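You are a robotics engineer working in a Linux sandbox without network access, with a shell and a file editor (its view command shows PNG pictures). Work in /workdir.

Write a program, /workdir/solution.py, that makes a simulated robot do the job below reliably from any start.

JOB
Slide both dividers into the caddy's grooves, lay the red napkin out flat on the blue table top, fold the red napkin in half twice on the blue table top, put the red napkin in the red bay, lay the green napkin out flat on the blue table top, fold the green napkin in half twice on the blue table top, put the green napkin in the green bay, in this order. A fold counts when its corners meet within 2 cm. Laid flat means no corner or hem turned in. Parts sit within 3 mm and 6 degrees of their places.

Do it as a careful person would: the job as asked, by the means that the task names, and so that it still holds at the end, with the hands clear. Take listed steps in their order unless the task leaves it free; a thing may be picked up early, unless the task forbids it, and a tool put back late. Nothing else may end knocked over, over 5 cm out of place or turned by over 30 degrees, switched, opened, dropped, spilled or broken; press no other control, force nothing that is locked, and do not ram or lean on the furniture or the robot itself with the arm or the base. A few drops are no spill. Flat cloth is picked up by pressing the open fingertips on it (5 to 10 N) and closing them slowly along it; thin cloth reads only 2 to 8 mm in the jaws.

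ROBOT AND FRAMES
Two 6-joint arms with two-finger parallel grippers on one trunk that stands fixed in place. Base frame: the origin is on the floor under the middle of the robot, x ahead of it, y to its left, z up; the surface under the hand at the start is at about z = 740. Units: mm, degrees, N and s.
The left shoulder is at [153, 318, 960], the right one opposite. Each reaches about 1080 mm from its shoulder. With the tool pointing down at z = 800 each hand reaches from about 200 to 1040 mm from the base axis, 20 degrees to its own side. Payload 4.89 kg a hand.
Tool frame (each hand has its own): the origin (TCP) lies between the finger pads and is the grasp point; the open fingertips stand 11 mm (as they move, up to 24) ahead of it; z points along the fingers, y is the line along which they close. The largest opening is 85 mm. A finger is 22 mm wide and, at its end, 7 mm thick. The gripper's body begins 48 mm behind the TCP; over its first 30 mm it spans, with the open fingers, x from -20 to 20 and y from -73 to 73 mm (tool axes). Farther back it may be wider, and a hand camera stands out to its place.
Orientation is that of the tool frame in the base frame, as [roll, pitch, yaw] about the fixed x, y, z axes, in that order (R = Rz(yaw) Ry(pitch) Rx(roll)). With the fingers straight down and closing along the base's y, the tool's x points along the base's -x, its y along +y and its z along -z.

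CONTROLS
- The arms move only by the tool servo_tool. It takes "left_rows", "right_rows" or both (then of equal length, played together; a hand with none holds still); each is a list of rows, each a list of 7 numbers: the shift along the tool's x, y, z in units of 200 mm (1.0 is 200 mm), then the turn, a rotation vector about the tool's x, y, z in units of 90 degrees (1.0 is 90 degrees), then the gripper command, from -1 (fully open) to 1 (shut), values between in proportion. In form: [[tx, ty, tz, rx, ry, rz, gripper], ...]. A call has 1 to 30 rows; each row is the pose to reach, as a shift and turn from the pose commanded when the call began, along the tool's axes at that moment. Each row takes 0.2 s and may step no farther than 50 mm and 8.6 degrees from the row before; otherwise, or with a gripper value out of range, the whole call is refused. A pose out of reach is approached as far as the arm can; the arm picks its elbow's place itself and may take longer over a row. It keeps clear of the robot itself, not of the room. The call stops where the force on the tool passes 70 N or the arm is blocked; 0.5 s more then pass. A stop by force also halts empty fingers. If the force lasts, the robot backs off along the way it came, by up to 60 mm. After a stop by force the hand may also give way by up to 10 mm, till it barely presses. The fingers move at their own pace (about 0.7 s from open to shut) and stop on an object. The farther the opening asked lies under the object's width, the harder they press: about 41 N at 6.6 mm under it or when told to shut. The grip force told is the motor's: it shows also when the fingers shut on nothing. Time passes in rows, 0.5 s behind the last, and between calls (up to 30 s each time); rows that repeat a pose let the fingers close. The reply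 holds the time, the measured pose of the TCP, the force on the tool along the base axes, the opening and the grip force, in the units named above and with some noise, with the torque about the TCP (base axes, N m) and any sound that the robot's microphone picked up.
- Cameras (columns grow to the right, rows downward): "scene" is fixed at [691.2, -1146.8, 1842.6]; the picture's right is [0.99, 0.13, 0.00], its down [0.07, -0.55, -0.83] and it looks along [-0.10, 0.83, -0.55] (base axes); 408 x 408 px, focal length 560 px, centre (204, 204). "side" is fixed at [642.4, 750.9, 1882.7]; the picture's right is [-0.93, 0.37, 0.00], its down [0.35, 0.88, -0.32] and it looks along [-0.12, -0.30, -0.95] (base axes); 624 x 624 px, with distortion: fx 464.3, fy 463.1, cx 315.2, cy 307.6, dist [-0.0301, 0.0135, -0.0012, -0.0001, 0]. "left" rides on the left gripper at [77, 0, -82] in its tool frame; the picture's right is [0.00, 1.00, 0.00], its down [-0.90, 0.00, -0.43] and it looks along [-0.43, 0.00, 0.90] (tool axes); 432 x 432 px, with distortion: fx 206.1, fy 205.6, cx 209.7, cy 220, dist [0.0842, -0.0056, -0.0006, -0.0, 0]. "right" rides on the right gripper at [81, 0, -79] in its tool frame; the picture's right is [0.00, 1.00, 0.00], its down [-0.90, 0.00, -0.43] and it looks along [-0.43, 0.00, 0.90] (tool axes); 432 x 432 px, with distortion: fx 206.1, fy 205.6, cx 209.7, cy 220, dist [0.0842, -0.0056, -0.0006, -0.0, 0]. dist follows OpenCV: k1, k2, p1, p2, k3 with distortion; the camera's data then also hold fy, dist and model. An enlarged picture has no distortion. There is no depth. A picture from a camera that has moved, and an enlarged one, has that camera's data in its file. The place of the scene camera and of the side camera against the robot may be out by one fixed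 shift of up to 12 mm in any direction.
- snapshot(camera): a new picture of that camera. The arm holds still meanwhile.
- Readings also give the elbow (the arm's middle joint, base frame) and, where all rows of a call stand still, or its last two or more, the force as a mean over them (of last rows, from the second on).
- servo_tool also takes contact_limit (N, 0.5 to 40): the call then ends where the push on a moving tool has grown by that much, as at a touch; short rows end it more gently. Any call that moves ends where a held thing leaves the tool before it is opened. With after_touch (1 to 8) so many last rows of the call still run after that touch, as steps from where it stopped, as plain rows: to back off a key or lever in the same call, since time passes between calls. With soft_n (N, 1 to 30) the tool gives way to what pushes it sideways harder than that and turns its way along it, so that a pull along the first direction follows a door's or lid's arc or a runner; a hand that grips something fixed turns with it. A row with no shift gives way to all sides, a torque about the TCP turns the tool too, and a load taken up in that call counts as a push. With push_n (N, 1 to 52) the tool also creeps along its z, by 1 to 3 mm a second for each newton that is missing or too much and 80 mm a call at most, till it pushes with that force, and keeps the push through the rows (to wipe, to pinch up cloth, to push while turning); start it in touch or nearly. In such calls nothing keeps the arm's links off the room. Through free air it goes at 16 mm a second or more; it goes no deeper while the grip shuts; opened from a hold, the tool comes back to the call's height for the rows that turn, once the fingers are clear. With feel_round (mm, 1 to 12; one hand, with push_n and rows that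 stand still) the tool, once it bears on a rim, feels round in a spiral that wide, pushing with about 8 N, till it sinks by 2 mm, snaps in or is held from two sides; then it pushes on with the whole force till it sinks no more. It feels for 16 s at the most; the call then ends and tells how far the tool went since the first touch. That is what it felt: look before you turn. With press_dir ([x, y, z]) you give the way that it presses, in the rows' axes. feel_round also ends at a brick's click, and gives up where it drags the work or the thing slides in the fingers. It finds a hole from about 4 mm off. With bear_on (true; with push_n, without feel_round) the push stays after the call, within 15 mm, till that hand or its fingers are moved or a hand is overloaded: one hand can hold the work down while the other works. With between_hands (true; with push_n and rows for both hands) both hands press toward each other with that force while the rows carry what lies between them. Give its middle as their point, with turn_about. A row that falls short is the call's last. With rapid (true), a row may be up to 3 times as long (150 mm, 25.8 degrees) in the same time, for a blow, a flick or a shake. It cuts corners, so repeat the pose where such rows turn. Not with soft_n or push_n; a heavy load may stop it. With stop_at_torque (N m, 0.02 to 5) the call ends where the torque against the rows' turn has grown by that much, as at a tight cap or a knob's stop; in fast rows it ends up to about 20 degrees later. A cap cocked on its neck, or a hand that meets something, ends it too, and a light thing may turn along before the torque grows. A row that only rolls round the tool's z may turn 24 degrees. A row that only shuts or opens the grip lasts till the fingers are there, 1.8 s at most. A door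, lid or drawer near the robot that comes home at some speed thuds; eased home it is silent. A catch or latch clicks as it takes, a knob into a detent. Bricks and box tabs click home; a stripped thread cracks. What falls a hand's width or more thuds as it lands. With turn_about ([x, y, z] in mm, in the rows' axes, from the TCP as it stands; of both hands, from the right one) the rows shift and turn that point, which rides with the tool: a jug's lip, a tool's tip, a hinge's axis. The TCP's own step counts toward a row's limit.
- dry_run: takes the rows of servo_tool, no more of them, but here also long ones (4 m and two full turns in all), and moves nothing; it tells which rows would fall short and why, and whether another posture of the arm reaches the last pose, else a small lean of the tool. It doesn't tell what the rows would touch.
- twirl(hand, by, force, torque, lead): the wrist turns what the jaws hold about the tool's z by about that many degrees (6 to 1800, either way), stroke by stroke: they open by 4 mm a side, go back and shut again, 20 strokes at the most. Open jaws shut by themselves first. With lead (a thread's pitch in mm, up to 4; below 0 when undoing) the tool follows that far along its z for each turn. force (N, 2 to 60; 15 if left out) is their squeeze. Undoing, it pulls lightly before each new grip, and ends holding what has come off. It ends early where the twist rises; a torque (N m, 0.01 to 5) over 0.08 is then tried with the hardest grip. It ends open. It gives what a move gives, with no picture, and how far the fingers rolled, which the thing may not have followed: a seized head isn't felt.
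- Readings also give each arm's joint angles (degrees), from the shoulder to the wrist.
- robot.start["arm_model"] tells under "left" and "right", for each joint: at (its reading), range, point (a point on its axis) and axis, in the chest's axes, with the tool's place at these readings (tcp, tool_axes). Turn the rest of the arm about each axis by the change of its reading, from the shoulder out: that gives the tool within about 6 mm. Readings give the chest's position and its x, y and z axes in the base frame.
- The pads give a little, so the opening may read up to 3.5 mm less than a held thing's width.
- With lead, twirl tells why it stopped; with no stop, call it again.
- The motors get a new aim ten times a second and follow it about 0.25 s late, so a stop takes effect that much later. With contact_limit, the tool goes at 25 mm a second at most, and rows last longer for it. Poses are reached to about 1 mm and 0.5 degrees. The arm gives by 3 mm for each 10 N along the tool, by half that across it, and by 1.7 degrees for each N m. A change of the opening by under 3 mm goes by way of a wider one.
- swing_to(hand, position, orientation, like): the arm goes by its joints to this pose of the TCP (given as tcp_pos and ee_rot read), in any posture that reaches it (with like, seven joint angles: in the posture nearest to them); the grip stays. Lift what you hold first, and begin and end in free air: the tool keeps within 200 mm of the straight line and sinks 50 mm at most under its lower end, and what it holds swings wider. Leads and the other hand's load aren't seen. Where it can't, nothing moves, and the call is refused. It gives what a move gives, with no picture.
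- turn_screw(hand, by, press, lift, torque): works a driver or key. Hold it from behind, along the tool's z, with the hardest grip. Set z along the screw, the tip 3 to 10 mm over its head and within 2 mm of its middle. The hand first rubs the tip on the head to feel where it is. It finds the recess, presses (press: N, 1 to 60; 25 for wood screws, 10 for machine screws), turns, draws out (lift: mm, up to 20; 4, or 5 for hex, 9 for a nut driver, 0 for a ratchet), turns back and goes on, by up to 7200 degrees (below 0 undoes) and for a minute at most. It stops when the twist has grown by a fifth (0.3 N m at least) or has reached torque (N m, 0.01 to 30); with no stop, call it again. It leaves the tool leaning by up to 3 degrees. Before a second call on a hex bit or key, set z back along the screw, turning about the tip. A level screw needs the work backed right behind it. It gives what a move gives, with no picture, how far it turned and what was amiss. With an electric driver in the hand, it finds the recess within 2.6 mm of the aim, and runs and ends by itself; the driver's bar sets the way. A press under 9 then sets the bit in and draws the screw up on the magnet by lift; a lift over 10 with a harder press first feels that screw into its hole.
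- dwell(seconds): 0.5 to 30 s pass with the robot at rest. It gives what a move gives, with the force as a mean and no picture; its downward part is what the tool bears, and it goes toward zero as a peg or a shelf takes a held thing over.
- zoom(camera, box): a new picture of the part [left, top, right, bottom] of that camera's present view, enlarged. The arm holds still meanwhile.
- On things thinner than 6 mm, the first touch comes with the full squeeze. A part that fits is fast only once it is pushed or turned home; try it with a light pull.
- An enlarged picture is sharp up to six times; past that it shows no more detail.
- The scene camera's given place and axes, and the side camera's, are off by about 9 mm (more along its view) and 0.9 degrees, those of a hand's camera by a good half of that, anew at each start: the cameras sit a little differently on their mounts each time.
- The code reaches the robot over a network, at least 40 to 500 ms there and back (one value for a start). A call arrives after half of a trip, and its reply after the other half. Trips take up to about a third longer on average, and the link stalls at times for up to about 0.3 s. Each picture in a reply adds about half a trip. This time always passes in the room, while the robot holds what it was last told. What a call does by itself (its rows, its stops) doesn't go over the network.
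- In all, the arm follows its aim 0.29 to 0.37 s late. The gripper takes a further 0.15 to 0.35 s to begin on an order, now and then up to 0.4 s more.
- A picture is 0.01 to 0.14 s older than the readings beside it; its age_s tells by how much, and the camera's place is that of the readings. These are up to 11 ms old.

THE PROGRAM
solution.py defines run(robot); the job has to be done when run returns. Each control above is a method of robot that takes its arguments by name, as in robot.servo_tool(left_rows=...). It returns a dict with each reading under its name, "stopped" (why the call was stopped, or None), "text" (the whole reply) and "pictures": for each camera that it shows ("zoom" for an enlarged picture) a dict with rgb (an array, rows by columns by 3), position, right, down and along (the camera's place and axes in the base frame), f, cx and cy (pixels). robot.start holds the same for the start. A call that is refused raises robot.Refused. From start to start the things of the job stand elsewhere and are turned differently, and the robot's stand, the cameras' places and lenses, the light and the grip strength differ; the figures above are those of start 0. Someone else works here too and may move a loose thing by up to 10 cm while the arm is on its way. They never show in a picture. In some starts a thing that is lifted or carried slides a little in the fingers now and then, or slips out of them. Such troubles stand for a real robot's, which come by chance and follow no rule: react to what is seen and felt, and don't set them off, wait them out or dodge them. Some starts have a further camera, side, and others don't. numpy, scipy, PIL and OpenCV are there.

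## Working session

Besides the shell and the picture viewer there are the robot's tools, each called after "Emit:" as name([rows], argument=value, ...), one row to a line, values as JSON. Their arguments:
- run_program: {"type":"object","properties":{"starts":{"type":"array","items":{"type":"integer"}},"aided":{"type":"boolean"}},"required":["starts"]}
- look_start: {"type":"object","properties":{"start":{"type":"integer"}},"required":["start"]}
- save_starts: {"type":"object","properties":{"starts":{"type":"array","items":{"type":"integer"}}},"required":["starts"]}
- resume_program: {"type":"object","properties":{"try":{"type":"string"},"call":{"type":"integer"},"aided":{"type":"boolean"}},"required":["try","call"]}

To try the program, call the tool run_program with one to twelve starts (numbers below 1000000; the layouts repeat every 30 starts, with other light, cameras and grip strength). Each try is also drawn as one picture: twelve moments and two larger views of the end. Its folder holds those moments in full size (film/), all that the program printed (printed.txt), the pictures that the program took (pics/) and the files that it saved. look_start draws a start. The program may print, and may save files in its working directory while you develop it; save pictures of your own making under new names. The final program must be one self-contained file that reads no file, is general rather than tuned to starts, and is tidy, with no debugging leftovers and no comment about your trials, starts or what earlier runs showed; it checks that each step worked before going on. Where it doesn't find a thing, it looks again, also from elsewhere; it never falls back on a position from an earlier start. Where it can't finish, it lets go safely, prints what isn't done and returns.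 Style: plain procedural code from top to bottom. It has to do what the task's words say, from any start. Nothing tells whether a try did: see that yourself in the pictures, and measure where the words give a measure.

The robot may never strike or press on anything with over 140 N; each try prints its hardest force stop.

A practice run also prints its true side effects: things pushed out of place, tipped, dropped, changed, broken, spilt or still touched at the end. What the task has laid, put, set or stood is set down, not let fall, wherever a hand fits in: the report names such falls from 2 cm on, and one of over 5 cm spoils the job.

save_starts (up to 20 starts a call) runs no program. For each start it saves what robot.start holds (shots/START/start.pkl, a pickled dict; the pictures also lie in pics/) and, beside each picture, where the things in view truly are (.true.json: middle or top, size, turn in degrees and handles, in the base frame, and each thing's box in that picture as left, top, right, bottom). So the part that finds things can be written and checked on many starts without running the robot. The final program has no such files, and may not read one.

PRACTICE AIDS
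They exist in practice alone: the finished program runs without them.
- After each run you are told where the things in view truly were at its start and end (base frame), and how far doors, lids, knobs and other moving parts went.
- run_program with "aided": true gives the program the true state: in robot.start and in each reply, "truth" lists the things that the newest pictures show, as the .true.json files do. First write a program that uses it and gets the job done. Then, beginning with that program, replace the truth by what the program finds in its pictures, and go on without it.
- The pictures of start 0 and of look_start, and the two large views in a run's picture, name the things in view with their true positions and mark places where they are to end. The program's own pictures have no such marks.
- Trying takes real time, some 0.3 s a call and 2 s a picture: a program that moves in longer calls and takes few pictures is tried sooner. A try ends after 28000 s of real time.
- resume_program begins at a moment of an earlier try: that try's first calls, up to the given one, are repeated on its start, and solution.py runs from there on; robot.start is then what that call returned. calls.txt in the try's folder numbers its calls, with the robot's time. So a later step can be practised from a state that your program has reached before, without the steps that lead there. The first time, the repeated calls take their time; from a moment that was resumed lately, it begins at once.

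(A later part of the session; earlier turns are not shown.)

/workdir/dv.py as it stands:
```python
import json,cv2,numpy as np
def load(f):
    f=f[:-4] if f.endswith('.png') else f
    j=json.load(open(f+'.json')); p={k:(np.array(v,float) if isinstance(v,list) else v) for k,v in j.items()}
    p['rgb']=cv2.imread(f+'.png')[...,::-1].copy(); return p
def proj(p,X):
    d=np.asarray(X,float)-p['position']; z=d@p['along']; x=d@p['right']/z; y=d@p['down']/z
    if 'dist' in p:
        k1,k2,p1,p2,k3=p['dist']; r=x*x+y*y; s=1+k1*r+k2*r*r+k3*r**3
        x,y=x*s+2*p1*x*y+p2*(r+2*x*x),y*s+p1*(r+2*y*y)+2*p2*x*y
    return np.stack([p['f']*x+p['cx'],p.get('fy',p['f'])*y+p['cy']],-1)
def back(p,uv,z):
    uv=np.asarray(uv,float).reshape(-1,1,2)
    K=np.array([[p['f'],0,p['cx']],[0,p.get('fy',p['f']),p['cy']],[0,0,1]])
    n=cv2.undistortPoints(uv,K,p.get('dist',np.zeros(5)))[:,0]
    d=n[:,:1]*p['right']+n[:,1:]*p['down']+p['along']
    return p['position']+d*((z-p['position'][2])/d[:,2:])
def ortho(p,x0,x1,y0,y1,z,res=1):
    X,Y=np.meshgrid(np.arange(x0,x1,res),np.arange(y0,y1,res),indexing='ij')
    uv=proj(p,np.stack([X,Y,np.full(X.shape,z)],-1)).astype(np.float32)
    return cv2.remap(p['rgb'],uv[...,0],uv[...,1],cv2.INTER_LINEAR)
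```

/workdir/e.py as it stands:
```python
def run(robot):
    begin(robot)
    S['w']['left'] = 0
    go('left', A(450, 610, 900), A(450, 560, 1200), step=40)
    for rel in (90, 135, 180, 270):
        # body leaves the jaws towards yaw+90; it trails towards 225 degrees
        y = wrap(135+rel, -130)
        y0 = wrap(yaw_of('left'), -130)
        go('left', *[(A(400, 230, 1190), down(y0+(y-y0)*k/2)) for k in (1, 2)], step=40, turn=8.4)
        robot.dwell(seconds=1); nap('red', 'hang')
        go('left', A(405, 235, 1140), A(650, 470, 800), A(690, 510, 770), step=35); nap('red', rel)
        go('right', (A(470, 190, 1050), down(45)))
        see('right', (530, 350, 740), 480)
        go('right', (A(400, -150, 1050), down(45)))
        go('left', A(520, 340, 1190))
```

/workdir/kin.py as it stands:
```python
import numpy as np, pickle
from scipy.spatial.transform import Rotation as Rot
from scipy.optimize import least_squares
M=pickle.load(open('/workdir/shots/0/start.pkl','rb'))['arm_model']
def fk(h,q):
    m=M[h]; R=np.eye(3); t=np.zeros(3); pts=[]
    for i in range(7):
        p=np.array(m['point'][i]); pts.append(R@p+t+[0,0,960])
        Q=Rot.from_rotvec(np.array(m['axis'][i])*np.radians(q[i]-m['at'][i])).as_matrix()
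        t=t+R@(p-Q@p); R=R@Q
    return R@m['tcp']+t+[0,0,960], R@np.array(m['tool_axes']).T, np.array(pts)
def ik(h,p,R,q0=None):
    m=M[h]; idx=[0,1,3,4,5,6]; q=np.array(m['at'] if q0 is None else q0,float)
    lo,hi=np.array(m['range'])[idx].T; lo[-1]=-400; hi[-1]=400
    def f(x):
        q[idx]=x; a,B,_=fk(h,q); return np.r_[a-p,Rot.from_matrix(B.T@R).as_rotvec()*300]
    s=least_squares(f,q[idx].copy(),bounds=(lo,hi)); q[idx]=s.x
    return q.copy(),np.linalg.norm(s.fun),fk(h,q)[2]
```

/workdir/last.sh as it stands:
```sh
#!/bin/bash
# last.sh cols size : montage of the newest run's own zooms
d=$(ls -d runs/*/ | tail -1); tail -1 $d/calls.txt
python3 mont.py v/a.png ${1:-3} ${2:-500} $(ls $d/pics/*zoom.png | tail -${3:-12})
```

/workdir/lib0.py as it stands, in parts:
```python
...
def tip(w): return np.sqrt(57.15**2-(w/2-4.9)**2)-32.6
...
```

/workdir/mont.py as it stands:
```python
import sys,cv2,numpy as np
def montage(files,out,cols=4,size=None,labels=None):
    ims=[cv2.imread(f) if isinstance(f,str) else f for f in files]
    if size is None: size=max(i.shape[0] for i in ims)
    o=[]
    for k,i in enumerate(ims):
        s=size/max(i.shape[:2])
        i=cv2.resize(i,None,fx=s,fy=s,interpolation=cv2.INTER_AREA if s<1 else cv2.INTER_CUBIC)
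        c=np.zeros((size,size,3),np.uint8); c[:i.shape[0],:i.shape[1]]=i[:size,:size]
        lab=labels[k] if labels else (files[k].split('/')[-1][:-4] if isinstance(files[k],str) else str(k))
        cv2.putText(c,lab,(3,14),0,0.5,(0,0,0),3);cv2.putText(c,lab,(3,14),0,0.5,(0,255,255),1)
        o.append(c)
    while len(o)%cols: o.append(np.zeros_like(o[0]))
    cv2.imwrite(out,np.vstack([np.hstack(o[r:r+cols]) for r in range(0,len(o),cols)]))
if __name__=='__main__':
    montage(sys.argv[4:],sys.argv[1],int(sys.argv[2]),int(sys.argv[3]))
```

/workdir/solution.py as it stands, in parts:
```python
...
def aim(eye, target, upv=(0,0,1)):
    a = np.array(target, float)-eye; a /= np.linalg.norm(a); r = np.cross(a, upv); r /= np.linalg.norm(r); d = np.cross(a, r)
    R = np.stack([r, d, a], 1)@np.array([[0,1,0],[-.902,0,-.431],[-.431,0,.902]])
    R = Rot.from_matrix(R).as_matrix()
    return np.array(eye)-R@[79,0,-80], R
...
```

View /workdir/v/a.png

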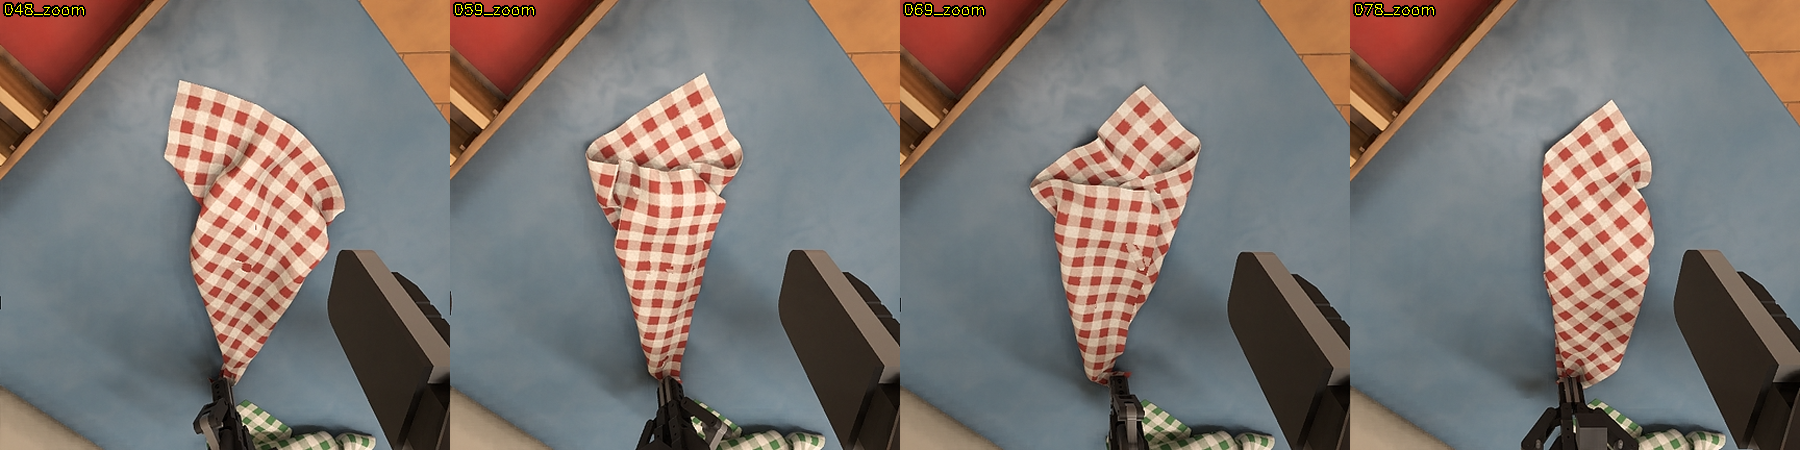

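```bash
cd /workdir
python3 - <<'E'
from dv import *
from mont import montage
ims=[]
for s in range(0,30):
    p=load(f'shots/{s}/pics/000_left')
    o=ortho(p,335,620,420,845,741,1).astype(float)+2
    u=np.log(o[...,2]/o[...,0]); v=np.log(o[...,2]/o[...,1])
    t=u[:,:130]; tv=v[:,:130]; L=o[:,:130].mean(-1)
    ok=L>50
    w=ortho(p,440,500,600,640,741,1).astype(float).reshape(-1,3)
    w=w[np.log(w[:,2]/w[:,0])<np.median(t)-.2]
    b=w[np.argsort(w[:,1])]
    n=len(b)
    print(s,'table u',np.percentile(t[ok],[1,10,50,90]).round(2),'v',np.median(tv).round(2),np.median(o[:,:130].reshape(-1,3),0),'white',b[-n//8:].mean(0).round(),'half',b[n//2-20:n//2+20].mean(0).round(),'dark',b[:n//8].mean(0).round())
E
```

```text
0 table u [-0.43  0.14  0.17  0.21] v 0.04 [142. 165. 172.] white [246. 239. 220.] half [223. 197. 177.] dark [170.  98.  82.]
1 table u [0.24 0.28 0.33 0.38] v 0.13 [145. 180. 205.] white [253. 253. 253.] half [233. 212. 207.] dark [163. 103.  98.]
2 table u [0.18 0.2  0.24 0.27] v 0.1 [131. 152. 168.] white [227. 217. 205.] half [197. 166. 157.] dark [153.  84.  78.]
3 table u [0.01 0.02 0.06 0.1 ] v 0.0 [184. 196. 198.] white [255. 241. 216.] half [251. 211. 186.] dark [205. 120.  98.]
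4 table u [0.1  0.13 0.18 0.21] v 0.04 [139. 159. 166.] white [243. 233. 217.] half [226. 198. 178.] dark [187. 112.  96.]
5 table u [0.05 0.1  0.16 0.2 ] v 0.03 [129. 146. 152.] white [223. 214. 199.] half [209. 182. 164.] dark [167.  88.  73.]
6 table u [0.09 0.13 0.18 0.23] v 0.06 [105. 119. 126.] white [196. 185. 170.] half [179. 152. 136.] dark [132.  68.  57.]
7 table u [-0.76  0.02  0.07  0.12] v 0.02 [135. 143. 147.] white [236. 213. 194.] half [217. 172. 151.] dark [143.  72.  57.]
8 table u [0.12 0.17 0.22 0.26] v 0.1 [130. 146. 162.] white [231. 216. 208.] half [208. 176. 166.] dark [150.  89.  81.]
9 table u [-0.01  0.02  0.08  0.12] v 0.02 [169. 180. 184.] white [254. 242. 219.] half [252. 216. 191.] dark [200. 100.  81.]
10 table u [-0.77 -0.32  0.16  0.23] v 0.06 [112. 123. 131.] white [208. 194. 179.] half [185. 156. 142.] dark [127.  68.  59.]
11 table u [0.07 0.09 0.14 0.19] v 0.03 [177. 198. 204.] white [255. 250. 234.] half [249. 219. 199.] dark [185. 107.  88.]
12 table u [0.1  0.11 0.15 0.19] v 0.06 [123. 136. 145.] white [226. 211. 195.] half [206. 171. 155.] dark [137.  72.  61.]
13 table u [0.08 0.12 0.15 0.18] v 0.05 [129. 143. 150.] white [229. 213. 193.] half [202. 166. 147.] dark [153.  79.  67.]
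14 table u [0.06 0.07 0.11 0.16] v 0.03 [139. 152. 157.] white [238. 222. 204.] half [217. 181. 161.] dark [171.  83.  69.]
15 table u [0.19 0.22 0.27 0.31] v 0.08 [106. 127. 139.] white [223. 216. 199.] half [197. 169. 154.] dark [139.  73.  62.]
16 table u [-0.15  0.08  0.13  0.18] v 0.05 [139. 152. 159.] white [253. 234. 213.] half [232. 193. 172.] dark [179.  94.  80.]
17 table u [0.2  0.23 0.29 0.34] v 0.12 [126. 149. 169.] white [229. 228. 223.] half [209. 188. 180.] dark [136.  79.  73.]
18 table u [0.09 0.11 0.14 0.18] v 0.06 [135. 149. 159.] white [221. 209. 196.] half [200. 165. 151.] dark [156.  81.  70.]
19 table u [-0.77  0.11  0.15  0.21] v 0.05 [123. 136. 143.] white [223. 208. 191.] half [199. 165. 149.] dark [150.  79.  68.]
20 table u [0.2  0.22 0.27 0.32] v 0.1 [139. 166. 186.] white [243. 240. 235.] half [220. 197. 189.] dark [157.  99.  91.]
21 table u [0.04 0.08 0.14 0.18] v 0.04 [151. 166. 174.] white [255. 247. 229.] half [243. 208. 186.] dark [166.  95.  79.]
22 table u [0.15 0.17 0.2  0.24] v 0.06 [135. 157. 167.] white [228. 224. 213.] half [211. 187. 173.] dark [166.  89.  77.]
23 table u [0.12 0.14 0.18 0.2 ] v 0.07 [120. 134. 143.] white [213. 204. 191.] half [193. 166. 151.] dark [152.  75.  65.]
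24 table u [0.05 0.08 0.12 0.17] v 0.04 [152. 167. 175.] white [255. 243. 225.] half [240. 205. 186.] dark [190. 104.  89.]
25 table u [-0.05  0.15  0.2   0.25] v 0.06 [106. 123. 132.] white [212. 204. 187.] half [189. 162. 144.] dark [132.  71.  60.]
26 table u [-0.69  0.13  0.18  0.22] v 0.04 [142. 161. 167.] white [246. 238. 219.] half [218. 188. 166.] dark [162.  84.  69.]
27 table u [-0.73  0.15  0.2   0.24] v 0.07 [119. 137. 146.] white [228. 220. 204.] half [206. 178. 162.] dark [150.  78.  67.]
28 table u [0.05 0.07 0.11 0.16] v 0.01 [169. 190. 194.] white [253. 242. 224.] half [241. 205. 183.] dark [171.  99.  79.]
29 table u [0.1  0.12 0.16 0.21] v 0.05 [111. 125. 133.] white [203. 191. 177.] half [186. 156. 139.] dark [125.  62.  51.]
```

```bash
cd /workdir; cat > per0.py <<'E'
from scipy import ndimage
CHECK = 11.5
def project(pic, points):
    d = np.asarray(points, float) - pic['position']
    depth = np.maximum(d @ pic['along'], 1e-3)
    x, y = d @ pic['right'] / depth, d @ pic['down'] / depth
    if 'dist' in pic:
        k1, k2, p1, p2, k3 = pic['dist']
        r = np.minimum(x * x + y * y, 4)
        s = 1 + k1 * r + k2 * r * r + k3 * r ** 3
        x, y = x * s + 2 * p1 * x * y + p2 * (r + 2 * x * x), y * s + p1 * (r + 2 * y * y) + 2 * p2 * x * y
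    return np.stack([pic['f'] * x + pic['cx'], pic.get('fy', pic['f']) * y + pic['cy']], -1)
def top_view(pic, box, z, step=1.0):
    xs, ys = np.arange(box[0], box[1], step), np.arange(box[2], box[3], step)
    X, Y = np.meshgrid(xs, ys, indexing='ij')
    uv = project(pic, np.stack([X, Y, np.full(X.shape, z)], -1)).astype(np.float32)
    n = pic['rgb'].shape[0]
    seen = ((uv >= 0) & (uv <= n - 1)).all(-1)
    rgb = cv2.remap(np.ascontiguousarray(pic['rgb']), uv[..., 0], uv[..., 1], cv2.INTER_LINEAR, borderMode=cv2.BORDER_REPLICATE).astype(np.float32) + 2
    return dict(rgb=rgb, seen=seen, origin=np.array([xs[0], ys[0]]), step=step)
def sample(view, layer, points):
    ij = (np.asarray(points) - view['origin']) / view['step']
    return ndimage.map_coordinates(layer, [ij[..., 0], ij[..., 1]], order=1, mode='nearest')
def cloth_view(view, colour):
    log = np.log(cv2.GaussianBlur(view['rgb'], (0, 0), 0.7 / view['step']))
    u, v, light = log[..., 2] - log[..., 0], log[..., 2] - log[..., 1], log.max(-1)
    usable = view['seen'] & (light > np.percentile(light[view['seen']], 80) - 0.9)
    table = usable & (u > np.percentile(u[usable], 85) - 0.1)
    du, dv = np.median(u[table]) - u, np.median(v[table]) - v
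    mask = usable & (np.maximum(du, 1.5 * dv) > 0.15)
    mask = ndimage.binary_opening(ndimage.binary_fill_holes(ndimage.binary_closing(mask, iterations=1)), iterations=1)
    tint = (du - dv - 0.14) * (1 if colour == 'red' else -1)
    labels, n = ndimage.label(mask)
    best = 1 + np.argmax(ndimage.sum((tint > 0.25) * 1. - (tint < -0.25), labels, range(1, n + 1)))
    mask = labels == best
    lo, hi = np.percentile(tint[mask], [12, 90])
    view['ink'] = np.sqrt(np.clip((tint - lo) / (hi - lo), 0, 1))
    view['mask'] = mask
    c = max(cv2.findContours(mask.astype(np.uint8), cv2.RETR_EXTERNAL, cv2.CHAIN_APPROX_NONE)[0], key=len)[:, 0, ::-1] * view['step'] + view['origin']
    c = ndimage.gaussian_filter1d(c, 1.0 / view['step'], axis=0, mode='wrap')
    s = np.r_[0, np.cumsum(np.linalg.norm(np.diff(c, axis=0), axis=1))]
    view['outline'] = np.stack([np.interp(np.arange(0, s[-1]), s, c[:, k]) for k in (0, 1)], 1)
    return view
def cross(a, b): return a[..., 0] * b[..., 1] - a[..., 1] * b[..., 0]
def fit_line(points):
    mid = points.mean(0); d = np.linalg.svd(points - mid, full_matrices=False)[2][0]
    return mid, d * np.sign(d @ (points[-1] - points[0]))
def find_corners(view):
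    c = view['outline']; n = len(c)
    a, b = np.roll(c, 12, 0) - c, np.roll(c, -12, 0) - c
    turn = np.degrees(np.arctan2(cross(b, a) * np.sign(cross(c, np.roll(c, -1, 0)).sum()), (a * b).sum(1))) % 360
    found = []
    g = (np.arange(12) + 0.5) / 4
    U, V = np.meshgrid(g, g, indexing='ij')
    for i in np.flatnonzero((turn == ndimage.minimum_filter1d(turn, 15, mode='wrap')) & (turn < 130)):
        best = None
        for reach in (16, 30):
            (p, e1), (q, e2) = (fit_line(c[(i + s * np.arange(3, reach)) % n]) for s in (1, -1))
            if abs(cross(e1, e2)) < 0.75: continue
            tip_ = p + e1 * cross(q - p, e2) / cross(e1, e2)
            if np.linalg.norm(tip_ - c[i]) > 6: continue
            for s1 in (9, 10.2, 11.5, 12.6):
                for s2 in (9, 10.2, 11.5, 12.6):
                    ink = sample(view, view['ink'], tip_ + U[..., None] * e1 * s1 + V[..., None] * e2 * s2)
                    for k1 in (0, 1):
                        for k2 in (0, 1):
                            score = np.corrcoef(ink.ravel(), ((U.astype(int) + k1) % 2 + (V.astype(int) + k2) % 2).ravel())[0, 1]
                            if best is None or score > best['score']:
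                                best = dict(tip=tip_, hems=(e1, e2), shade=k1 + k2, score=score, index=i, size=(s1, s2))
        if best: found.append(best)
    return sorted(found, key=lambda k: -k['score'])
E
cat > t1.py <<'E'
from dv import *
from mont import montage
exec(open('per0.py').read())
def draw(v, cs):
    im=np.clip(v['rgb']-2,0,255).astype(np.uint8)[...,::-1].copy()
    P=lambda p: tuple(int(round(t)) for t in ((p-v['origin'])/v['step'])[::-1])
    for p in v['outline'][::2]: im[P(p)[::-1]]=(0,255,255)
    for k in cs:
        col=(0,255,0) if k['score']>.8 else (255,0,255)
        for e in k['hems']: cv2.line(im,P(k['tip']),P(k['tip']+30*e),col,1)
        cv2.putText(im,f"{k['score']:.2f}/{k['shade']}",P(k['tip']),0,.45,col,1)
    o=((v['outline']-v['origin'])/v['step']); lo=np.maximum(o.min(0)-40,0).astype(int); hi=(o.max(0)+70).astype(int)
    return im[lo[0]:hi[0],lo[1]:hi[1]]
if __name__=='__main__':
  ims=[]
  for f,c in [('runs/005_start0/pics/043_zoom','red'),('runs/006_start0/pics/061_zoom','red'),('runs/008_start0/pics/070_zoom','red')]+[(f'runs/011_start0/pics/0{k}_zoom','red') for k in (48,59,69,78)]+[('runs/003_start0/pics/013_left','red'),('runs/003_start0/pics/013_left','green'),('shots/3/pics/000_left','red'),('shots/3/pics/000_side','green'),('shots/2/pics/000_side','green')]:
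    v=cloth_view(top_view(load(f),(335,880,165,845),741),c); ims.append(draw(v,find_corners(v)))
  montage(ims,'v/a.png',4,440)
E
python3 t1.py
```

```text
(no output)
```

View /workdir/v/a.png

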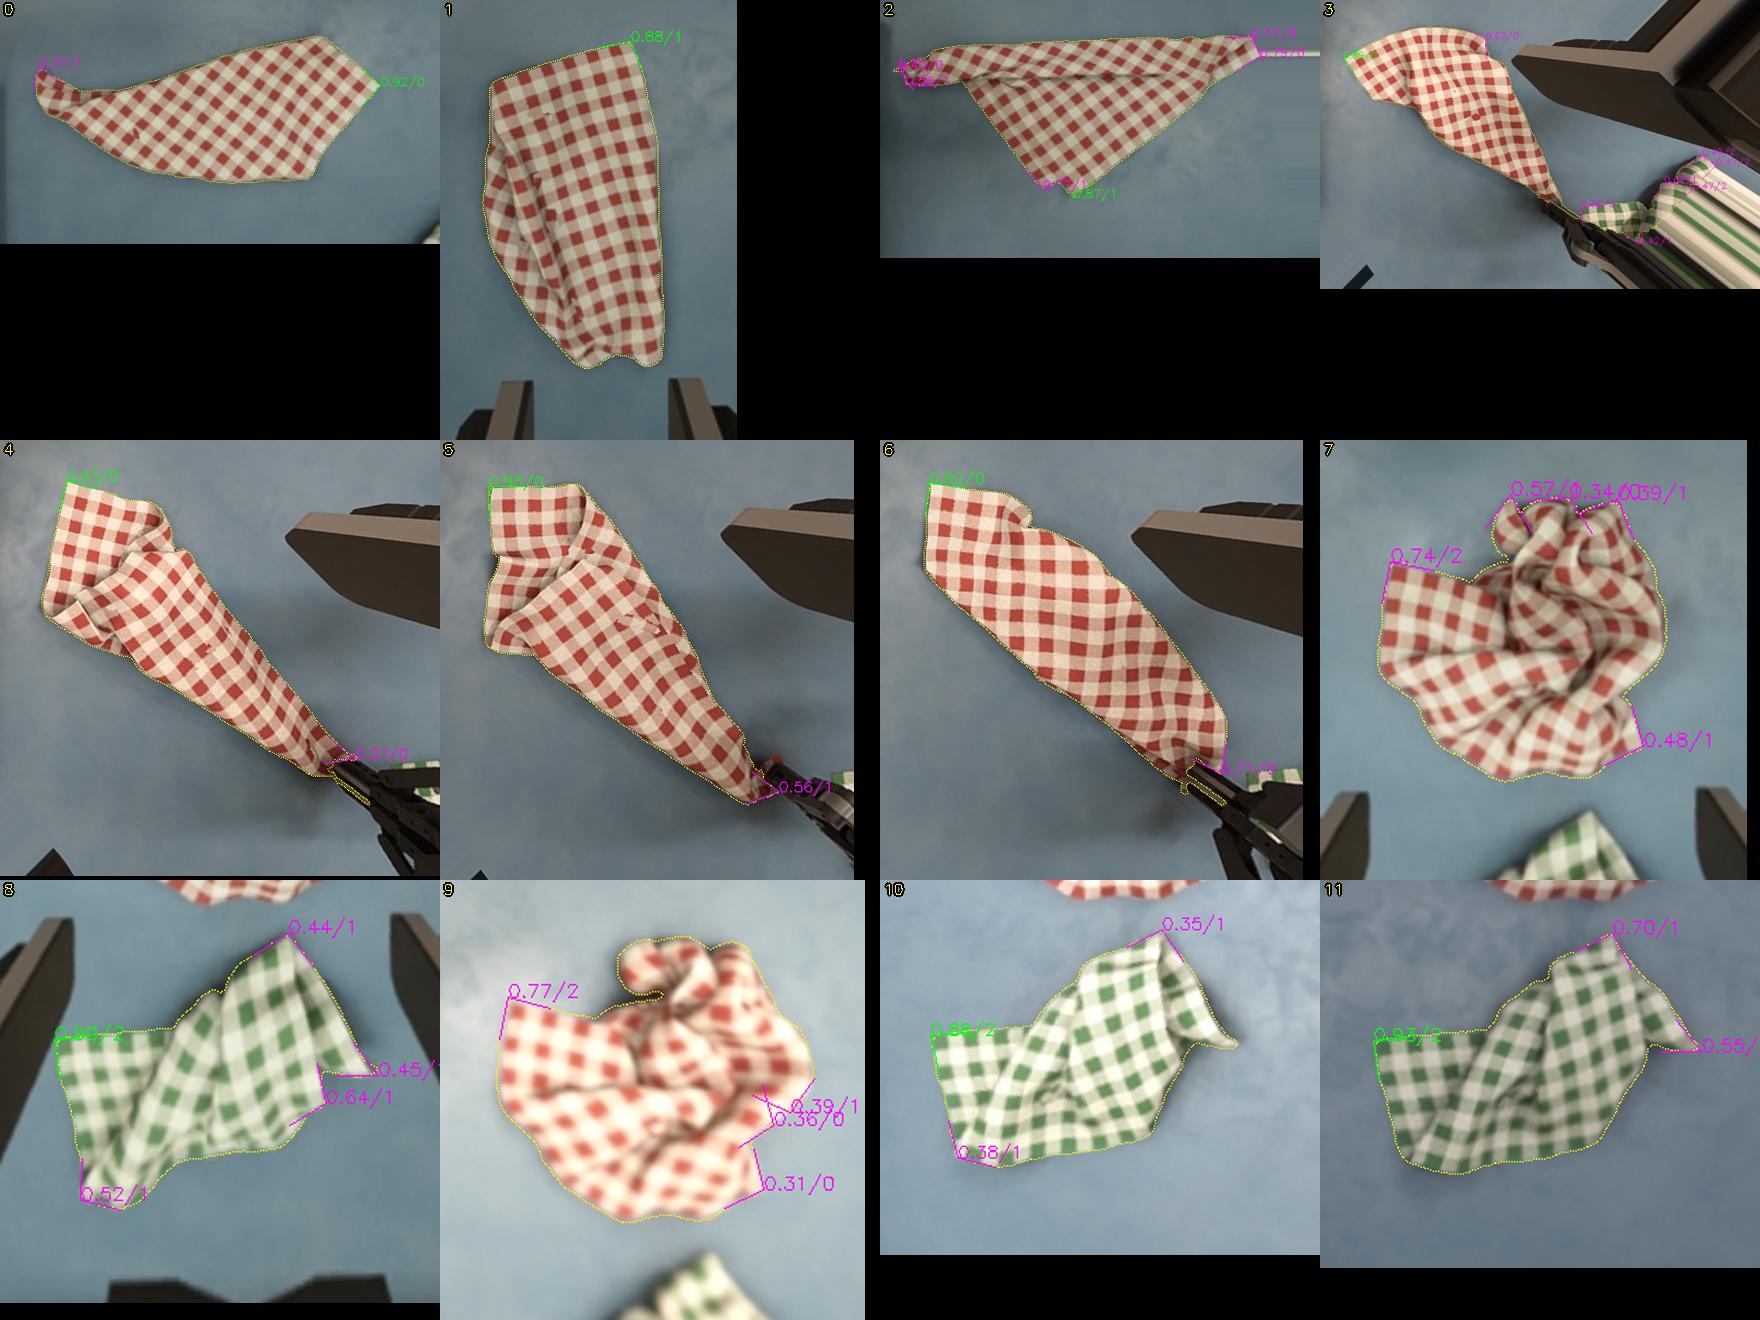

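```bash
cd /workdir; cat > lib1.py <<'E'
import time
import cv2
import numpy as np
from scipy.spatial.transform import Rotation
S = {}
TIP = 24.0
SHOULDER = {'left': np.array([60., 420, 960]), 'right': np.array([60., -420, 960])}
def vec(*v): return np.hstack(v).astype(float)
def unit(v): return np.asarray(v, float) / np.linalg.norm(v)
def heading(v): return np.degrees(np.arctan2(v[1], v[0]))
def towards(a): return vec(np.cos(np.radians(a)), np.sin(np.radians(a)))
def wrap(a, low=-180, period=360): return (a - low) % period + low
def tip_ahead(w): return np.sqrt(57.15 ** 2 - (w / 2 - 4.9) ** 2) - 32.6
def measured(hand):
    r = S['reply']
    return vec(r[hand + '_tcp_pos']), Rotation.from_euler('xyz', r[hand + '_ee_rot'], degrees=True).as_matrix()
def tool_pose(hand, aim):
    """aim = x, y, z of the fingertips, yaw, lean x, lean y, opening"""
    out = aim[:2] - SHOULDER[hand][:2]
    tilts = np.radians(np.arange(0, 35, 0.25))
    ahead = np.sqrt(out @ out - 127 ** 2) - 266 * np.sin(tilts) - 100 * np.cos(tilts)
    high = aim[2] + 266 * np.cos(tilts) - 100 * np.sin(tilts) - SHOULDER[hand][2]
    need = np.degrees(tilts[np.argmax(np.r_[np.hypot(ahead, high)[:-1], 0] < 820)])
    lean = aim[4:6] + (unit(out) * max(0, need - aim[4:6] @ unit(out)) if need else 0)
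    R = (Rotation.from_rotvec([lean[1] * -1, lean[0], 0], degrees=True).inv() * Rotation.from_euler('z', aim[3], degrees=True)).as_matrix() @ np.diag([-1., 1, -1])
    return aim[:3] - R[:, 2] * TIP, R
def play(paths, **opt):
    n = max(len(p) for p in paths.values())
    base = {h: measured(h) for h in paths}
    for k in range(0, n, 30):
        args = {}
        for h, path in paths.items():
            p0, R0 = base[h]; rows = []
            for i in range(k, min(n, k + 30)):
                S[h] = path[min(i, len(path) - 1)]
                p, R = tool_pose(h, S[h])
                rows.append(vec(R0.T @ (p - p0) / 200, Rotation.from_matrix(R0.T @ R).as_rotvec(degrees=True) / 90, np.clip(1 - 2 * S[h][6] / 85, -1, 1)).tolist())
            args[h + '_rows'] = rows; base[h] = p, R
        S['reply'] = S['robot'].servo_tool(**args, **opt)
        if S['reply']['stopped']:
            if 'as was asked' not in S['reply']['stopped']: print('  stopped:', S['reply']['stopped'])
            for h in paths: sync(h)
            break
    return S['reply']['stopped']
def sync(h, w=None):
    p, R = measured(h); z = R[:, 2]
    tilt = np.degrees(np.arccos(np.clip(-z[2], -1, 1))); lean = unit(z[:2]) * tilt if tilt > 1 else np.zeros(2)
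    flat = Rotation.from_rotvec([-lean[1], lean[0], 0], degrees=True).as_matrix() @ R
    j = S['reply'][h + '_joint angles']; near = j[6] - j[0] if h == 'left' else j[0] - j[6]
    S[h] = vec(p + z * TIP, wrap(heading(flat[:, 1]) - 90, near - 180), lean, S[h][6] if w is None else w)
def to(at=None, z=None, yaw=None, lean=None, w=None, by=None): return dict(at=at, z=z, yaw=yaw, lean=lean, w=w, by=by)
def move(step=45, turn=7.5, **kw):
    ways = {h: kw.pop(h) for h in ('left', 'right') if h in kw}
    now = {h: S[h] for h in ways}; paths = {h: [] for h in ways}
    for i in range(max(map(len, ways.values()))):
        goal = {h: now[h].copy() for h in ways}; n = 1
        for h, g in goal.items():
            if i < len(ways[h]):
                t = ways[h][i]
                for key, part in (('at', slice(0, 2)), ('z', 2), ('yaw', 3), ('lean', slice(4, 6)), ('w', 6)):
                    if t[key] is not None: g[part] = t[key]
                if t['by'] is not None: g[:3] += t['by']
            n = max(n, np.linalg.norm(g[:3] - now[h][:3]) / step, np.linalg.norm(g[3:6] - now[h][3:6]) / turn)
        n = int(np.ceil(n - 1e-6))
        while True:
            part = {h: [now[h] + (goal[h] - now[h]) * k / n for k in range(n + 1)] for h in ways}
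            poses = [[tool_pose(h, a) for a in part[h]] for h in ways]
            if all(np.linalg.norm(a[0] - b[0]) < 47 and Rotation.from_matrix(a[1].T @ b[1]).magnitude() < np.radians(7.8) for p in poses for a, b in zip(p, p[1:])): break
            n += 1
        for h in ways: paths[h] += part[h][1:]
        now = goal
    return play(paths, **kw)
def each(hands, *ways, **kw): return move(**{h: list(ways) for h in hands}, **kw)
def st(h, tag=''):
    r = S['reply']; p, R = measured(h); print(tag, h, r['clock'], (p+R[:, 2]*TIP).round(1), 'F', r[h+'_force'], 'w', r[h+'_gripper_width'], r[h+'_grip_force'], 'real', round(time.time()-S['t0']))
def things(name, r=None): return [t for t in (r or S['reply']).get('truth', []) if t['name'] == name]
def nap(c, tag=''):
    t = things(c+' napkin')
    if not t: t = things(c+' napkin', S['robot'].snapshot(camera='side'))
    t = t[0]; print(tag, c, np.array(t['own_corners']).astype(int).tolist(), 'open', t['lies_open'], 'top', t['top_z'], {k: v for k, v in t.items() if k not in ('name','centre','corners','own_corners','lies_open','top_z','box')} or '')
    return np.array(t['own_corners'])
def see(cam, X, size):
    if cam in ('left', 'right'):
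        p0, R0 = measured(cam); p = dict(position=p0+R0@[79,0,-80], right=R0@[0,1,0], down=R0@[-.902,0,-.431], along=R0@[-.431,0,.902], f=206., cx=210, cy=220, dist=[.084,-.0056,0,0,0]); n = 432
    else:
        p = S['fixed'][cam]; n = p['rgb'].shape[0]
    c = project(p, X); z = (np.array(X)-p['position'])@p['along']; a = min(max(size/2*p['f']/z, 20), n/2); c = np.clip(c, a, n-a)
    return S['robot'].zoom(camera=cam, box=[int(v) for v in (c[0]-a, c[1]-a, c[0]+a, c[1]+a)])['pictures']['zoom']
def begin(robot):
    S['robot'] = robot; S['t0'] = time.time(); S['reply'] = robot.start
    if 'left_tcp_pos' not in S['reply']: S['reply'] = robot.dwell(seconds=0.5)
    for h in ('left', 'right'): sync(h, 0 if S['reply'][h+'_gripper_width'] < 6 else S['reply'][h+'_gripper_width'])
    S['fixed'] = {c: robot.start['pictures'].get(c) or robot.snapshot(camera=c)['pictures'][c] for c in ('side', 'scene')}
def pinch(T, w=24, z0=741, sink=2.0, lift=60):
    z = z0 + tip_ahead(w) - TIP
    move(**{h: [to(T[h][0], z + lift, T[h][1], T[h][2] if len(T[h]) > 2 else (0, 0), w), to(z=z + 10)] for h in T})
    each(T, to(z=z - sink), step=4)
    for h in T: sync(h); S[h][4:6] = T[h][2] if len(T[h]) > 2 else (0, 0)
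    each(T, to(w=0))
    for h in T: st(h, 'shut')
def look(hand, colour, at, size=480, yaw=0, z=1120):
    move(**{hand: [to(vec(at) - towards(yaw) * (10 if hand == 'left' else 100), z, yaw, (0, 0), 85)]})
    v = cloth_view(top_view(see(hand, vec(at, 740), size), (335, 880, 160, 845), 741), colour)
    cs = find_corners(v); print('corners', [(k['tip'].round().tolist(), round(k['score'], 2), k['shade']) for k in cs if k['score'] > .6])
    return v, cs
def snap(cs, colour, ids):
    c = nap(colour)[:, :2]
    k = min(cs, key=lambda k: min(np.linalg.norm(k['tip'] - c[i]) for i in ids) - 10*k['score'])
    i = min(ids, key=lambda i: np.linalg.norm(k['tip'] - c[i])); print('snap', i, (k['tip']-c[i]).round(1))
    k['tip'] = c[i]; k['b'] = heading(k['hems'][0] + k['hems'][1]); return k
E
cat > e.py <<'E'
def run(robot):
    begin(robot); col = 'red'
    v, cs = look('left', col, (470, 690), 300, z=1000)
    k = snap(cs, col, [2]); b = k['b']
    P = k['tip'] + 62 * towards(b - 45) + 22 * towards(b + 45)
    pinch({'left': (P, wrap(b - 270, -150))})
    move(left=[to(z=900), to((460, 540), 1140), to((410, 240), 1130, -45)], step=40); robot.dwell(seconds=1)
    move(left=[to((415, 245), 1085), to((650, 470), 780), to((690, 510), 746)], step=35)
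    v, cs = look('right', col, (480, 300), 330, 45, 1000)
    k = snap(cs, col, [0]); b = k['b']
    pinch({'right': (k['tip'] + 26 * towards(b), wrap(b - 90))})
    move(left=[to(by=(-25, -25, 100)), to((660, 505), 1010, 0), to((660, 515))], right=[to(z=840), to((660, 200), 1010, 0)], step=35); st('left'); st('right'); nap(col)
    see('scene', (660, 350, 900), 450)
    move(left=[to((655, 515), 960), to((460, 515), 780), to((400, 515), 744)], right=[to((655, 200), 960), to((460, 200), 780), to((400, 200), 744)], step=30); st('left'); st('right')
    move(left=[to(w=30), to(by=(0, 0, 60))])
    v, cs = look('left', col, (520, 400), 400)
    k = snap(cs, col, [1, 3]); b = k['b']
    pinch({'left': (k['tip'] + 26 * towards(b), wrap(b - 270))})
    move(left=[to(by=(-30, -20, 100)), to((360, 440), 1070, -45), to((360, 451))], right=[to(z=840), to((360, 205), 1070, 45)], step=35); st('left'); st('right'); nap(col)
    see('side', (360, 330, 900), 450)
    move(left=[to((365, 451), 1010), to((620, 451), 775), to((700, 451), 743)], right=[to((365, 205), 1010), to((620, 205), 775), to((700, 205), 743)], step=30); st('left'); st('right'); nap(col)
    move(left=[to(w=30, by=vec(towards(45) * 15, 0)), to(by=(0, 0, 60))], right=[to(w=30, by=vec(towards(-45) * 15, 0)), to(by=(0, 0, 60))])
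    move(right=[to((400, -100), 950, 0)])
    v, cs = look('left', col, (570, 330), 420); nap(col)
E
cat lib1.py per0.py e.py > solution.py; python3 - <<'E'
exec(open('/workdir/solution.py').read())
p,R=tool_pose('right',vec(700,300,900,20,0,0,0)); print(p,R[:,2])
p,R=tool_pose('right',vec(500,100,900,20,10,0,0)); print(p,R[:,2])
E
```

```text
[696.54892833 296.11754437 923.43110417] [ 0.14379465  0.16176898 -0.97629601]
[495.83244374 100.         923.63538607] [ 1.73648178e-01  3.46944695e-18 -9.84807753e-01]
```

Emit:
resume_program(try="runs/004_start0", call=22, aided=true)

```text
start 0: the program ran to its end; ended at 104 s after 32 calls; force stops 0; side effects: none; picture: runs/012_start0/film.png
truly, at the start (base frame, mm): divider middle [576.0, 360.0, 766.0], turned -58.0 degrees; divider middle [692.0, 323.0, 766.0], turned -92.0 degrees; red napkin middle [475.0, 701.0, 759.0], its own corners [[462.0, 781.0, 741.0], [390.0, 681.0, 764.0], [434.0, 593.0, 741.0], [567.0, 773.0, 741.0]], 31% lying open; blue table top top [608.0, 380.0, 740.0], turned -90.0 degrees; red bay top [463.0, 45.0, 746.0], turned -90.0 degrees; green napkin middle [695.0, 690.0, 757.0], its own corners [[692.0, 796.0, 759.0], [682.0, 703.0, 741.0], [690.0, 562.0, 741.0], [730.0, 737.0, 741.0]], 25% lying open; green bay top [715.0, 45.0, 746.0], turned -90.0 degrees; table caddy middle [589.0, 45.0, 762.0], turned -90.0 degrees
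truly, at the end (base frame, mm): divider middle [567.0, 45.0, 772.0], turned -90.0 degrees; divider middle [612.0, 46.0, 772.0], turned -90.0 degrees; red napkin middle [618.0, 450.0, 752.0], its own corners [[722.0, 371.0, 741.0], [588.0, 509.0, 760.0], [453.0, 435.0, 741.0], [525.0, 385.0, 743.0]], 32% lying open; blue table top top [608.0, 380.0, 740.0], turned -90.0 degrees; red bay top [463.0, 45.0, 746.0], turned -90.0 degrees; green napkin middle [695.0, 690.0, 757.0], its own corners [[692.0, 796.0, 759.0], [682.0, 703.0, 741.0], [690.0, 562.0, 741.0], [730.0, 737.0, 741.0]], 25% lying open; green bay top [715.0, 45.0, 746.0], turned -90.0 degrees; table caddy middle [589.0, 45.0, 762.0], turned -90.0 degrees
corners [([436.0, 595.0], np.float64(0.92), 2)]
 red [[462, 781, 741], [390, 681, 764], [434, 593, 741], [567, 773, 741]] open 0.31 top 801.0 
snap 2 [2.2 1.5]
shut left 49.2 [499.5 602.5 741.3] F [1.1, 0.2, 0.9] w 1.7 23.2 real 18
corners [([497.0, 219.0], np.float64(0.94), 0), ([496.0, 384.0], np.float64(0.69), 0)]
 red [[503, 227, 745], [560, 312, 752], [735, 512, 750], [534, 397, 741]] open 0.39 top 774.0 
snap 0 [-6.2 -7.7]
shut right 72.3 [521.2 246.1 741.1] F [1.1, -0.5, 4.9] w 0.1 27.0 real 96
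 left 75.5 [ 659.3  517.4 1010.6] F [-0.6, 0.2, -0.6] w 1.7 41.1 real 108
 right 75.5 [ 661.5  200.7 1006. ] F [-0.7, -0.1, 0.0] w 0.1 26.8 real 108
 red [[643, 404, 741], [660, 493, 773], [649, 556, 967], [669, 568, 823]] open 0.16 top 1027.0 
 left 79.1 [400.8 514.9 744. ] F [0.0, -1.0, 0.7] w 1.7 41.3 real 123
 right 79.1 [398.4 199.9 747. ] F [-0.2, 0.3, 0.3] w 0.1 27.3 real 123
corners [([621.0, 403.0], np.float64(0.92), 0), ([414.0, 577.0], np.float64(0.86), 2), ([671.0, 563.0], np.float64(0.78), 0)]
 red [[620, 404, 745], [631, 503, 741], [412, 581, 741], [558, 505, 741]] open 0.35 top 782.0 
snap 1 [39.9 59.9]
shut left 88.3 [612.8 484.9 743.4] F [-0.3, 0.1, 6.2] w 1.4 41.2 real 145
 left 92.0 [ 359.3  450.8 1067.2] F [-0.4, -0.7, 0.3] w 1.4 40.9 real 163
 right 92.0 [ 359.   203.4 1070. ] F [0.4, -0.2, -0.2] w 0.1 27.0 real 163
 red [[339, 393, 1015], [365, 515, 913], [312, 483, 827], [372, 407, 871]] open 0.13 top 1086.0 
 left 96.5 [701.8 450.9 743.8] F [0.8, -0.4, 0.2] w 1.4 40.5 real 187
 right 96.5 [700.7 206.4 742.1] F [0.0, -0.1, -0.9] w 0.1 27.4 real 187
 red [[674, 368, 746], [583, 509, 760], [449, 436, 741], [521, 386, 743]] open 0.3 top 785.0 
corners [([720.0, 369.0], np.float64(0.93), 0), ([455.0, 432.0], np.float64(0.92), 2)]
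 red [[722, 371, 741], [588, 509, 760], [453, 435, 741], [525, 385, 743]] open 0.32 top 785.0
```

```bash
cd /workdir; ./last.sh 3 500 6
```

```text
54 104.1 s zoom
```

View /workdir/v/a.png

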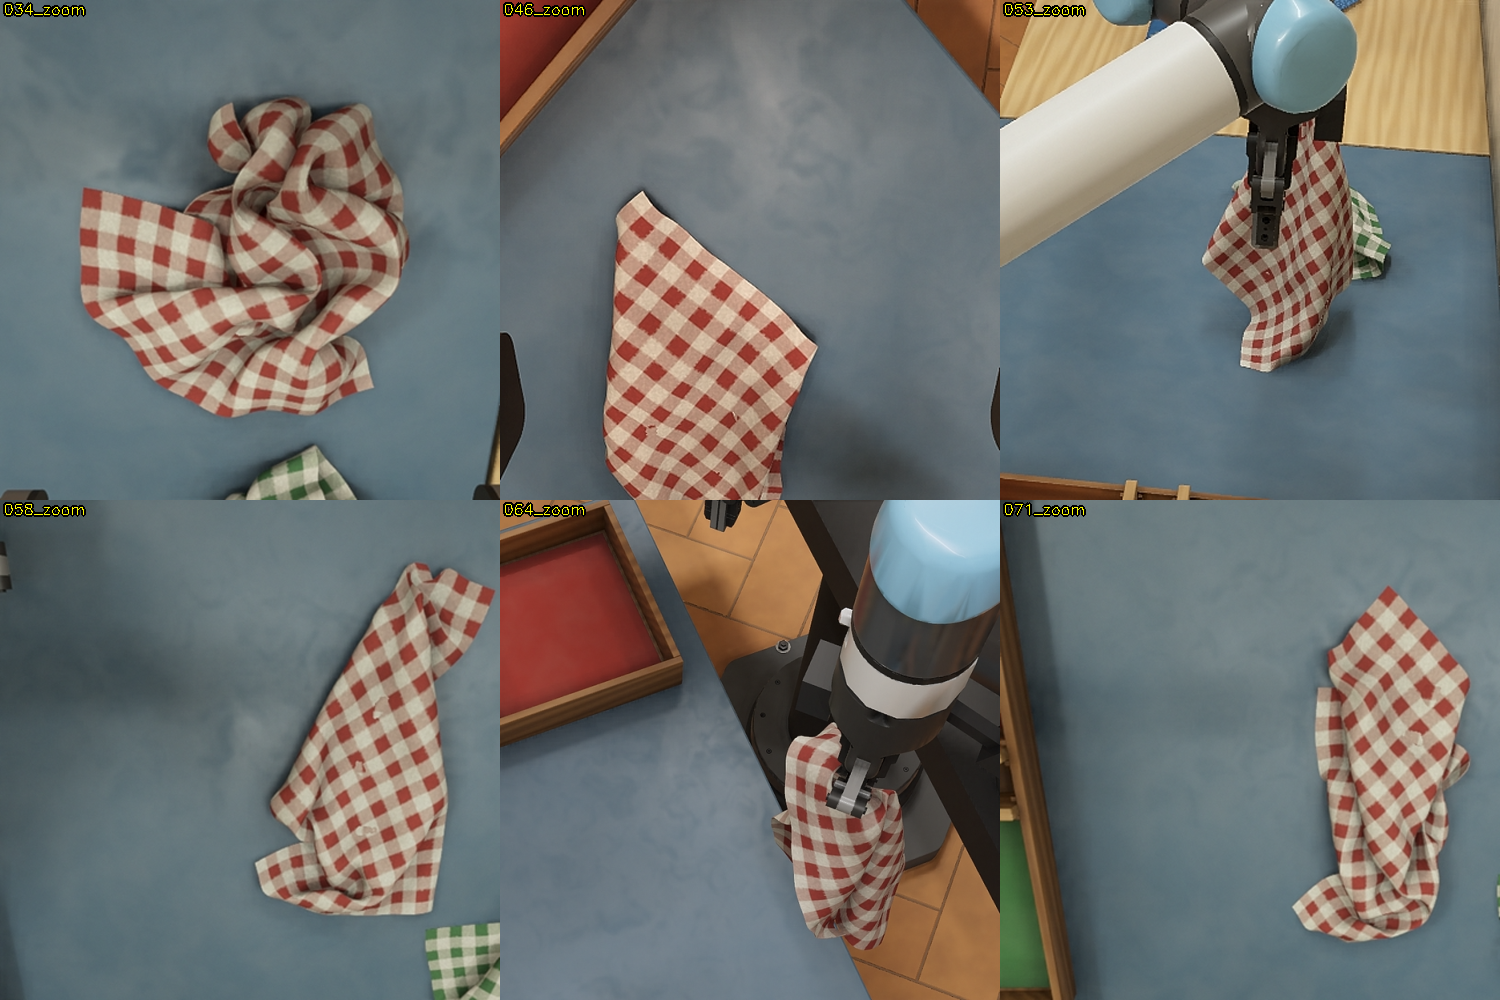

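```bash
cd /workdir; sed -n 28,38p runs/012_start0/calls.txt | tr '\n' ';'; cat > e.py <<'E'
def run(robot):
    begin(robot); col = 'red'
    for w, sink, n in ((24, 2, 1), (24, 3.5, 4), (30, 3.5, 1)):
        c = nap(col); b = 46; P = c[0][:2] + 26 * towards(b)
        z = 741 + tip_ahead(w) - TIP
        move(right=[to(P, z + 40, b - 90, (0, 0), w), to(z=z + 10)])
        move(right=[to(z=z - sink)], step=4); st('right', 'down'); print(S['reply']['right_ee_rot'], S['reply']['right_ft_torque'])
        see('right', vec(P, 741), 90)
        move(right=[to(w=w * (1 - k / n)) for k in range(1, n + 1)]); st('right', 'shut')
        see('right', vec(P, 741), 90)
        move(right=[to(by=(0, 0, 30))]); st('right', 'up'); nap(col)
        see('right', vec(P, 760), 120)
        move(right=[to(z=744), to(w=30), to(by=(0, 0, 30))])
E
cat lib1.py per0.py e.py > solution.py
```

```text
28 47.5 s servo_tool;29 49.2 s servo_tool;30 56.0 s servo_tool;31 57.5 s servo_tool;32 59.1 s dwell;33 63.2 s servo_tool;34 65.9 s servo_tool;35 65.9 s zoom;36 69.5 s servo_tool;37 70.8 s servo_tool;38 72.3 s servo_tool;
```

Emit:
resume_program(try="runs/012_start0", call=35, aided=true)

```text
start 0: the program ran to its end; ended at 91 s after 26 calls; force stops 0; side effects: napkin red is still touched; picture: runs/013_start0/film.png
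truly, at the start (base frame, mm): divider middle [576.0, 360.0, 766.0], turned -58.0 degrees; divider middle [692.0, 323.0, 766.0], turned -92.0 degrees; red napkin middle [475.0, 701.0, 759.0], its own corners [[462.0, 781.0, 741.0], [390.0, 681.0, 764.0], [434.0, 593.0, 741.0], [567.0, 773.0, 741.0]], 31% lying open; blue table top top [608.0, 380.0, 740.0], turned -90.0 degrees; red bay top [463.0, 45.0, 746.0], turned -90.0 degrees; green napkin middle [695.0, 690.0, 757.0], its own corners [[692.0, 796.0, 759.0], [682.0, 703.0, 741.0], [690.0, 562.0, 741.0], [730.0, 737.0, 741.0]], 25% lying open; green bay top [715.0, 45.0, 746.0], turned -90.0 degrees; table caddy middle [589.0, 45.0, 762.0], turned -90.0 degrees
truly, at the end (base frame, mm): divider middle [567.0, 45.0, 772.0], turned -90.0 degrees; divider middle [612.0, 46.0, 772.0], turned -90.0 degrees; red napkin middle [617.0, 385.0, 749.0], its own corners [[507.0, 225.0, 741.0], [555.0, 313.0, 745.0], [735.0, 514.0, 751.0], [533.0, 398.0, 741.0]], 39% lying open; blue table top top [608.0, 380.0, 740.0], turned -90.0 degrees; red bay top [463.0, 45.0, 746.0], turned -90.0 degrees; green napkin middle [695.0, 690.0, 757.0], its own corners [[692.0, 796.0, 759.0], [682.0, 703.0, 741.0], [690.0, 562.0, 741.0], [730.0, 737.0, 741.0]], 25% lying open; green bay top [715.0, 45.0, 746.0], turned -90.0 degrees; table caddy middle [589.0, 45.0, 762.0], turned -90.0 degrees
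 red [[503, 227, 745], [560, 312, 752], [735, 512, 750], [534, 397, 741]] open 0.39 top 774.0 
down right 70.8 [521.4 245.9 741.4] F [-0.8, -0.4, 3.9] w 24.7 0.1 real 17
[179.8, 0.3, 136.0] [0.01, -0.02, 0.01]
shut right 72.7 [521.4 246.5 741.3] F [1.1, -0.4, 8.2] w 0.1 26.8 real 25
up right 73.8 [520.3 244.8 765.3] F [-0.1, -1.9, -0.4] w 0.1 27.0 real 31
 red [[503, 228, 741], [557, 311, 750], [735, 513, 751], [533, 397, 741]] open 0.39 top 773.0 
 red [[503, 228, 741], [557, 311, 750], [735, 513, 751], [533, 397, 741]] open 0.39 top 773.0 
down right 78.2 [521.  247.5 741.2] F [-1.5, -1.2, 6.2] w 23.9 0.0 real 46
[179.8, -0.1, 136.0] [0.02, -0.05, -0.02]
shut right 80.5 [522.7 247.8 741.4] F [1.1, 3.2, 12.9] w 0.7 41.2 real 55
up right 81.5 [520.1 246.2 760.5] F [0.9, -0.3, 0.0] w 0.7 40.8 real 59
 red [[506, 231, 753], [554, 309, 748], [735, 512, 752], [533, 397, 741]] open 0.37 top 774.0 
 red [[504, 226, 741], [556, 311, 747], [735, 513, 751], [533, 397, 741]] open 0.38 top 773.0 
down right 86.1 [523.1 245.7 741.1] F [-0.2, -1.2, 8.2] w 30.0 0.1 real 74
[179.4, 0.1, 135.9] [-0.05, -0.01, -0.03]
shut right 87.8 [523.5 246.3 741.3] F [1.6, 1.2, 14.9] w 0.7 3.9 real 81
  stopped: stopped in row 1 (right hand): the held thing left the tool; the commanded pose is now the measured one
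up right 89.1 [520.2 243.5 757.5] F [1.0, 0.3, 0.0] w 0.0 0.0 real 86
 red [[506, 225, 741], [555, 313, 745], [735, 514, 750], [533, 398, 741]] open 0.38 top 772.0
```

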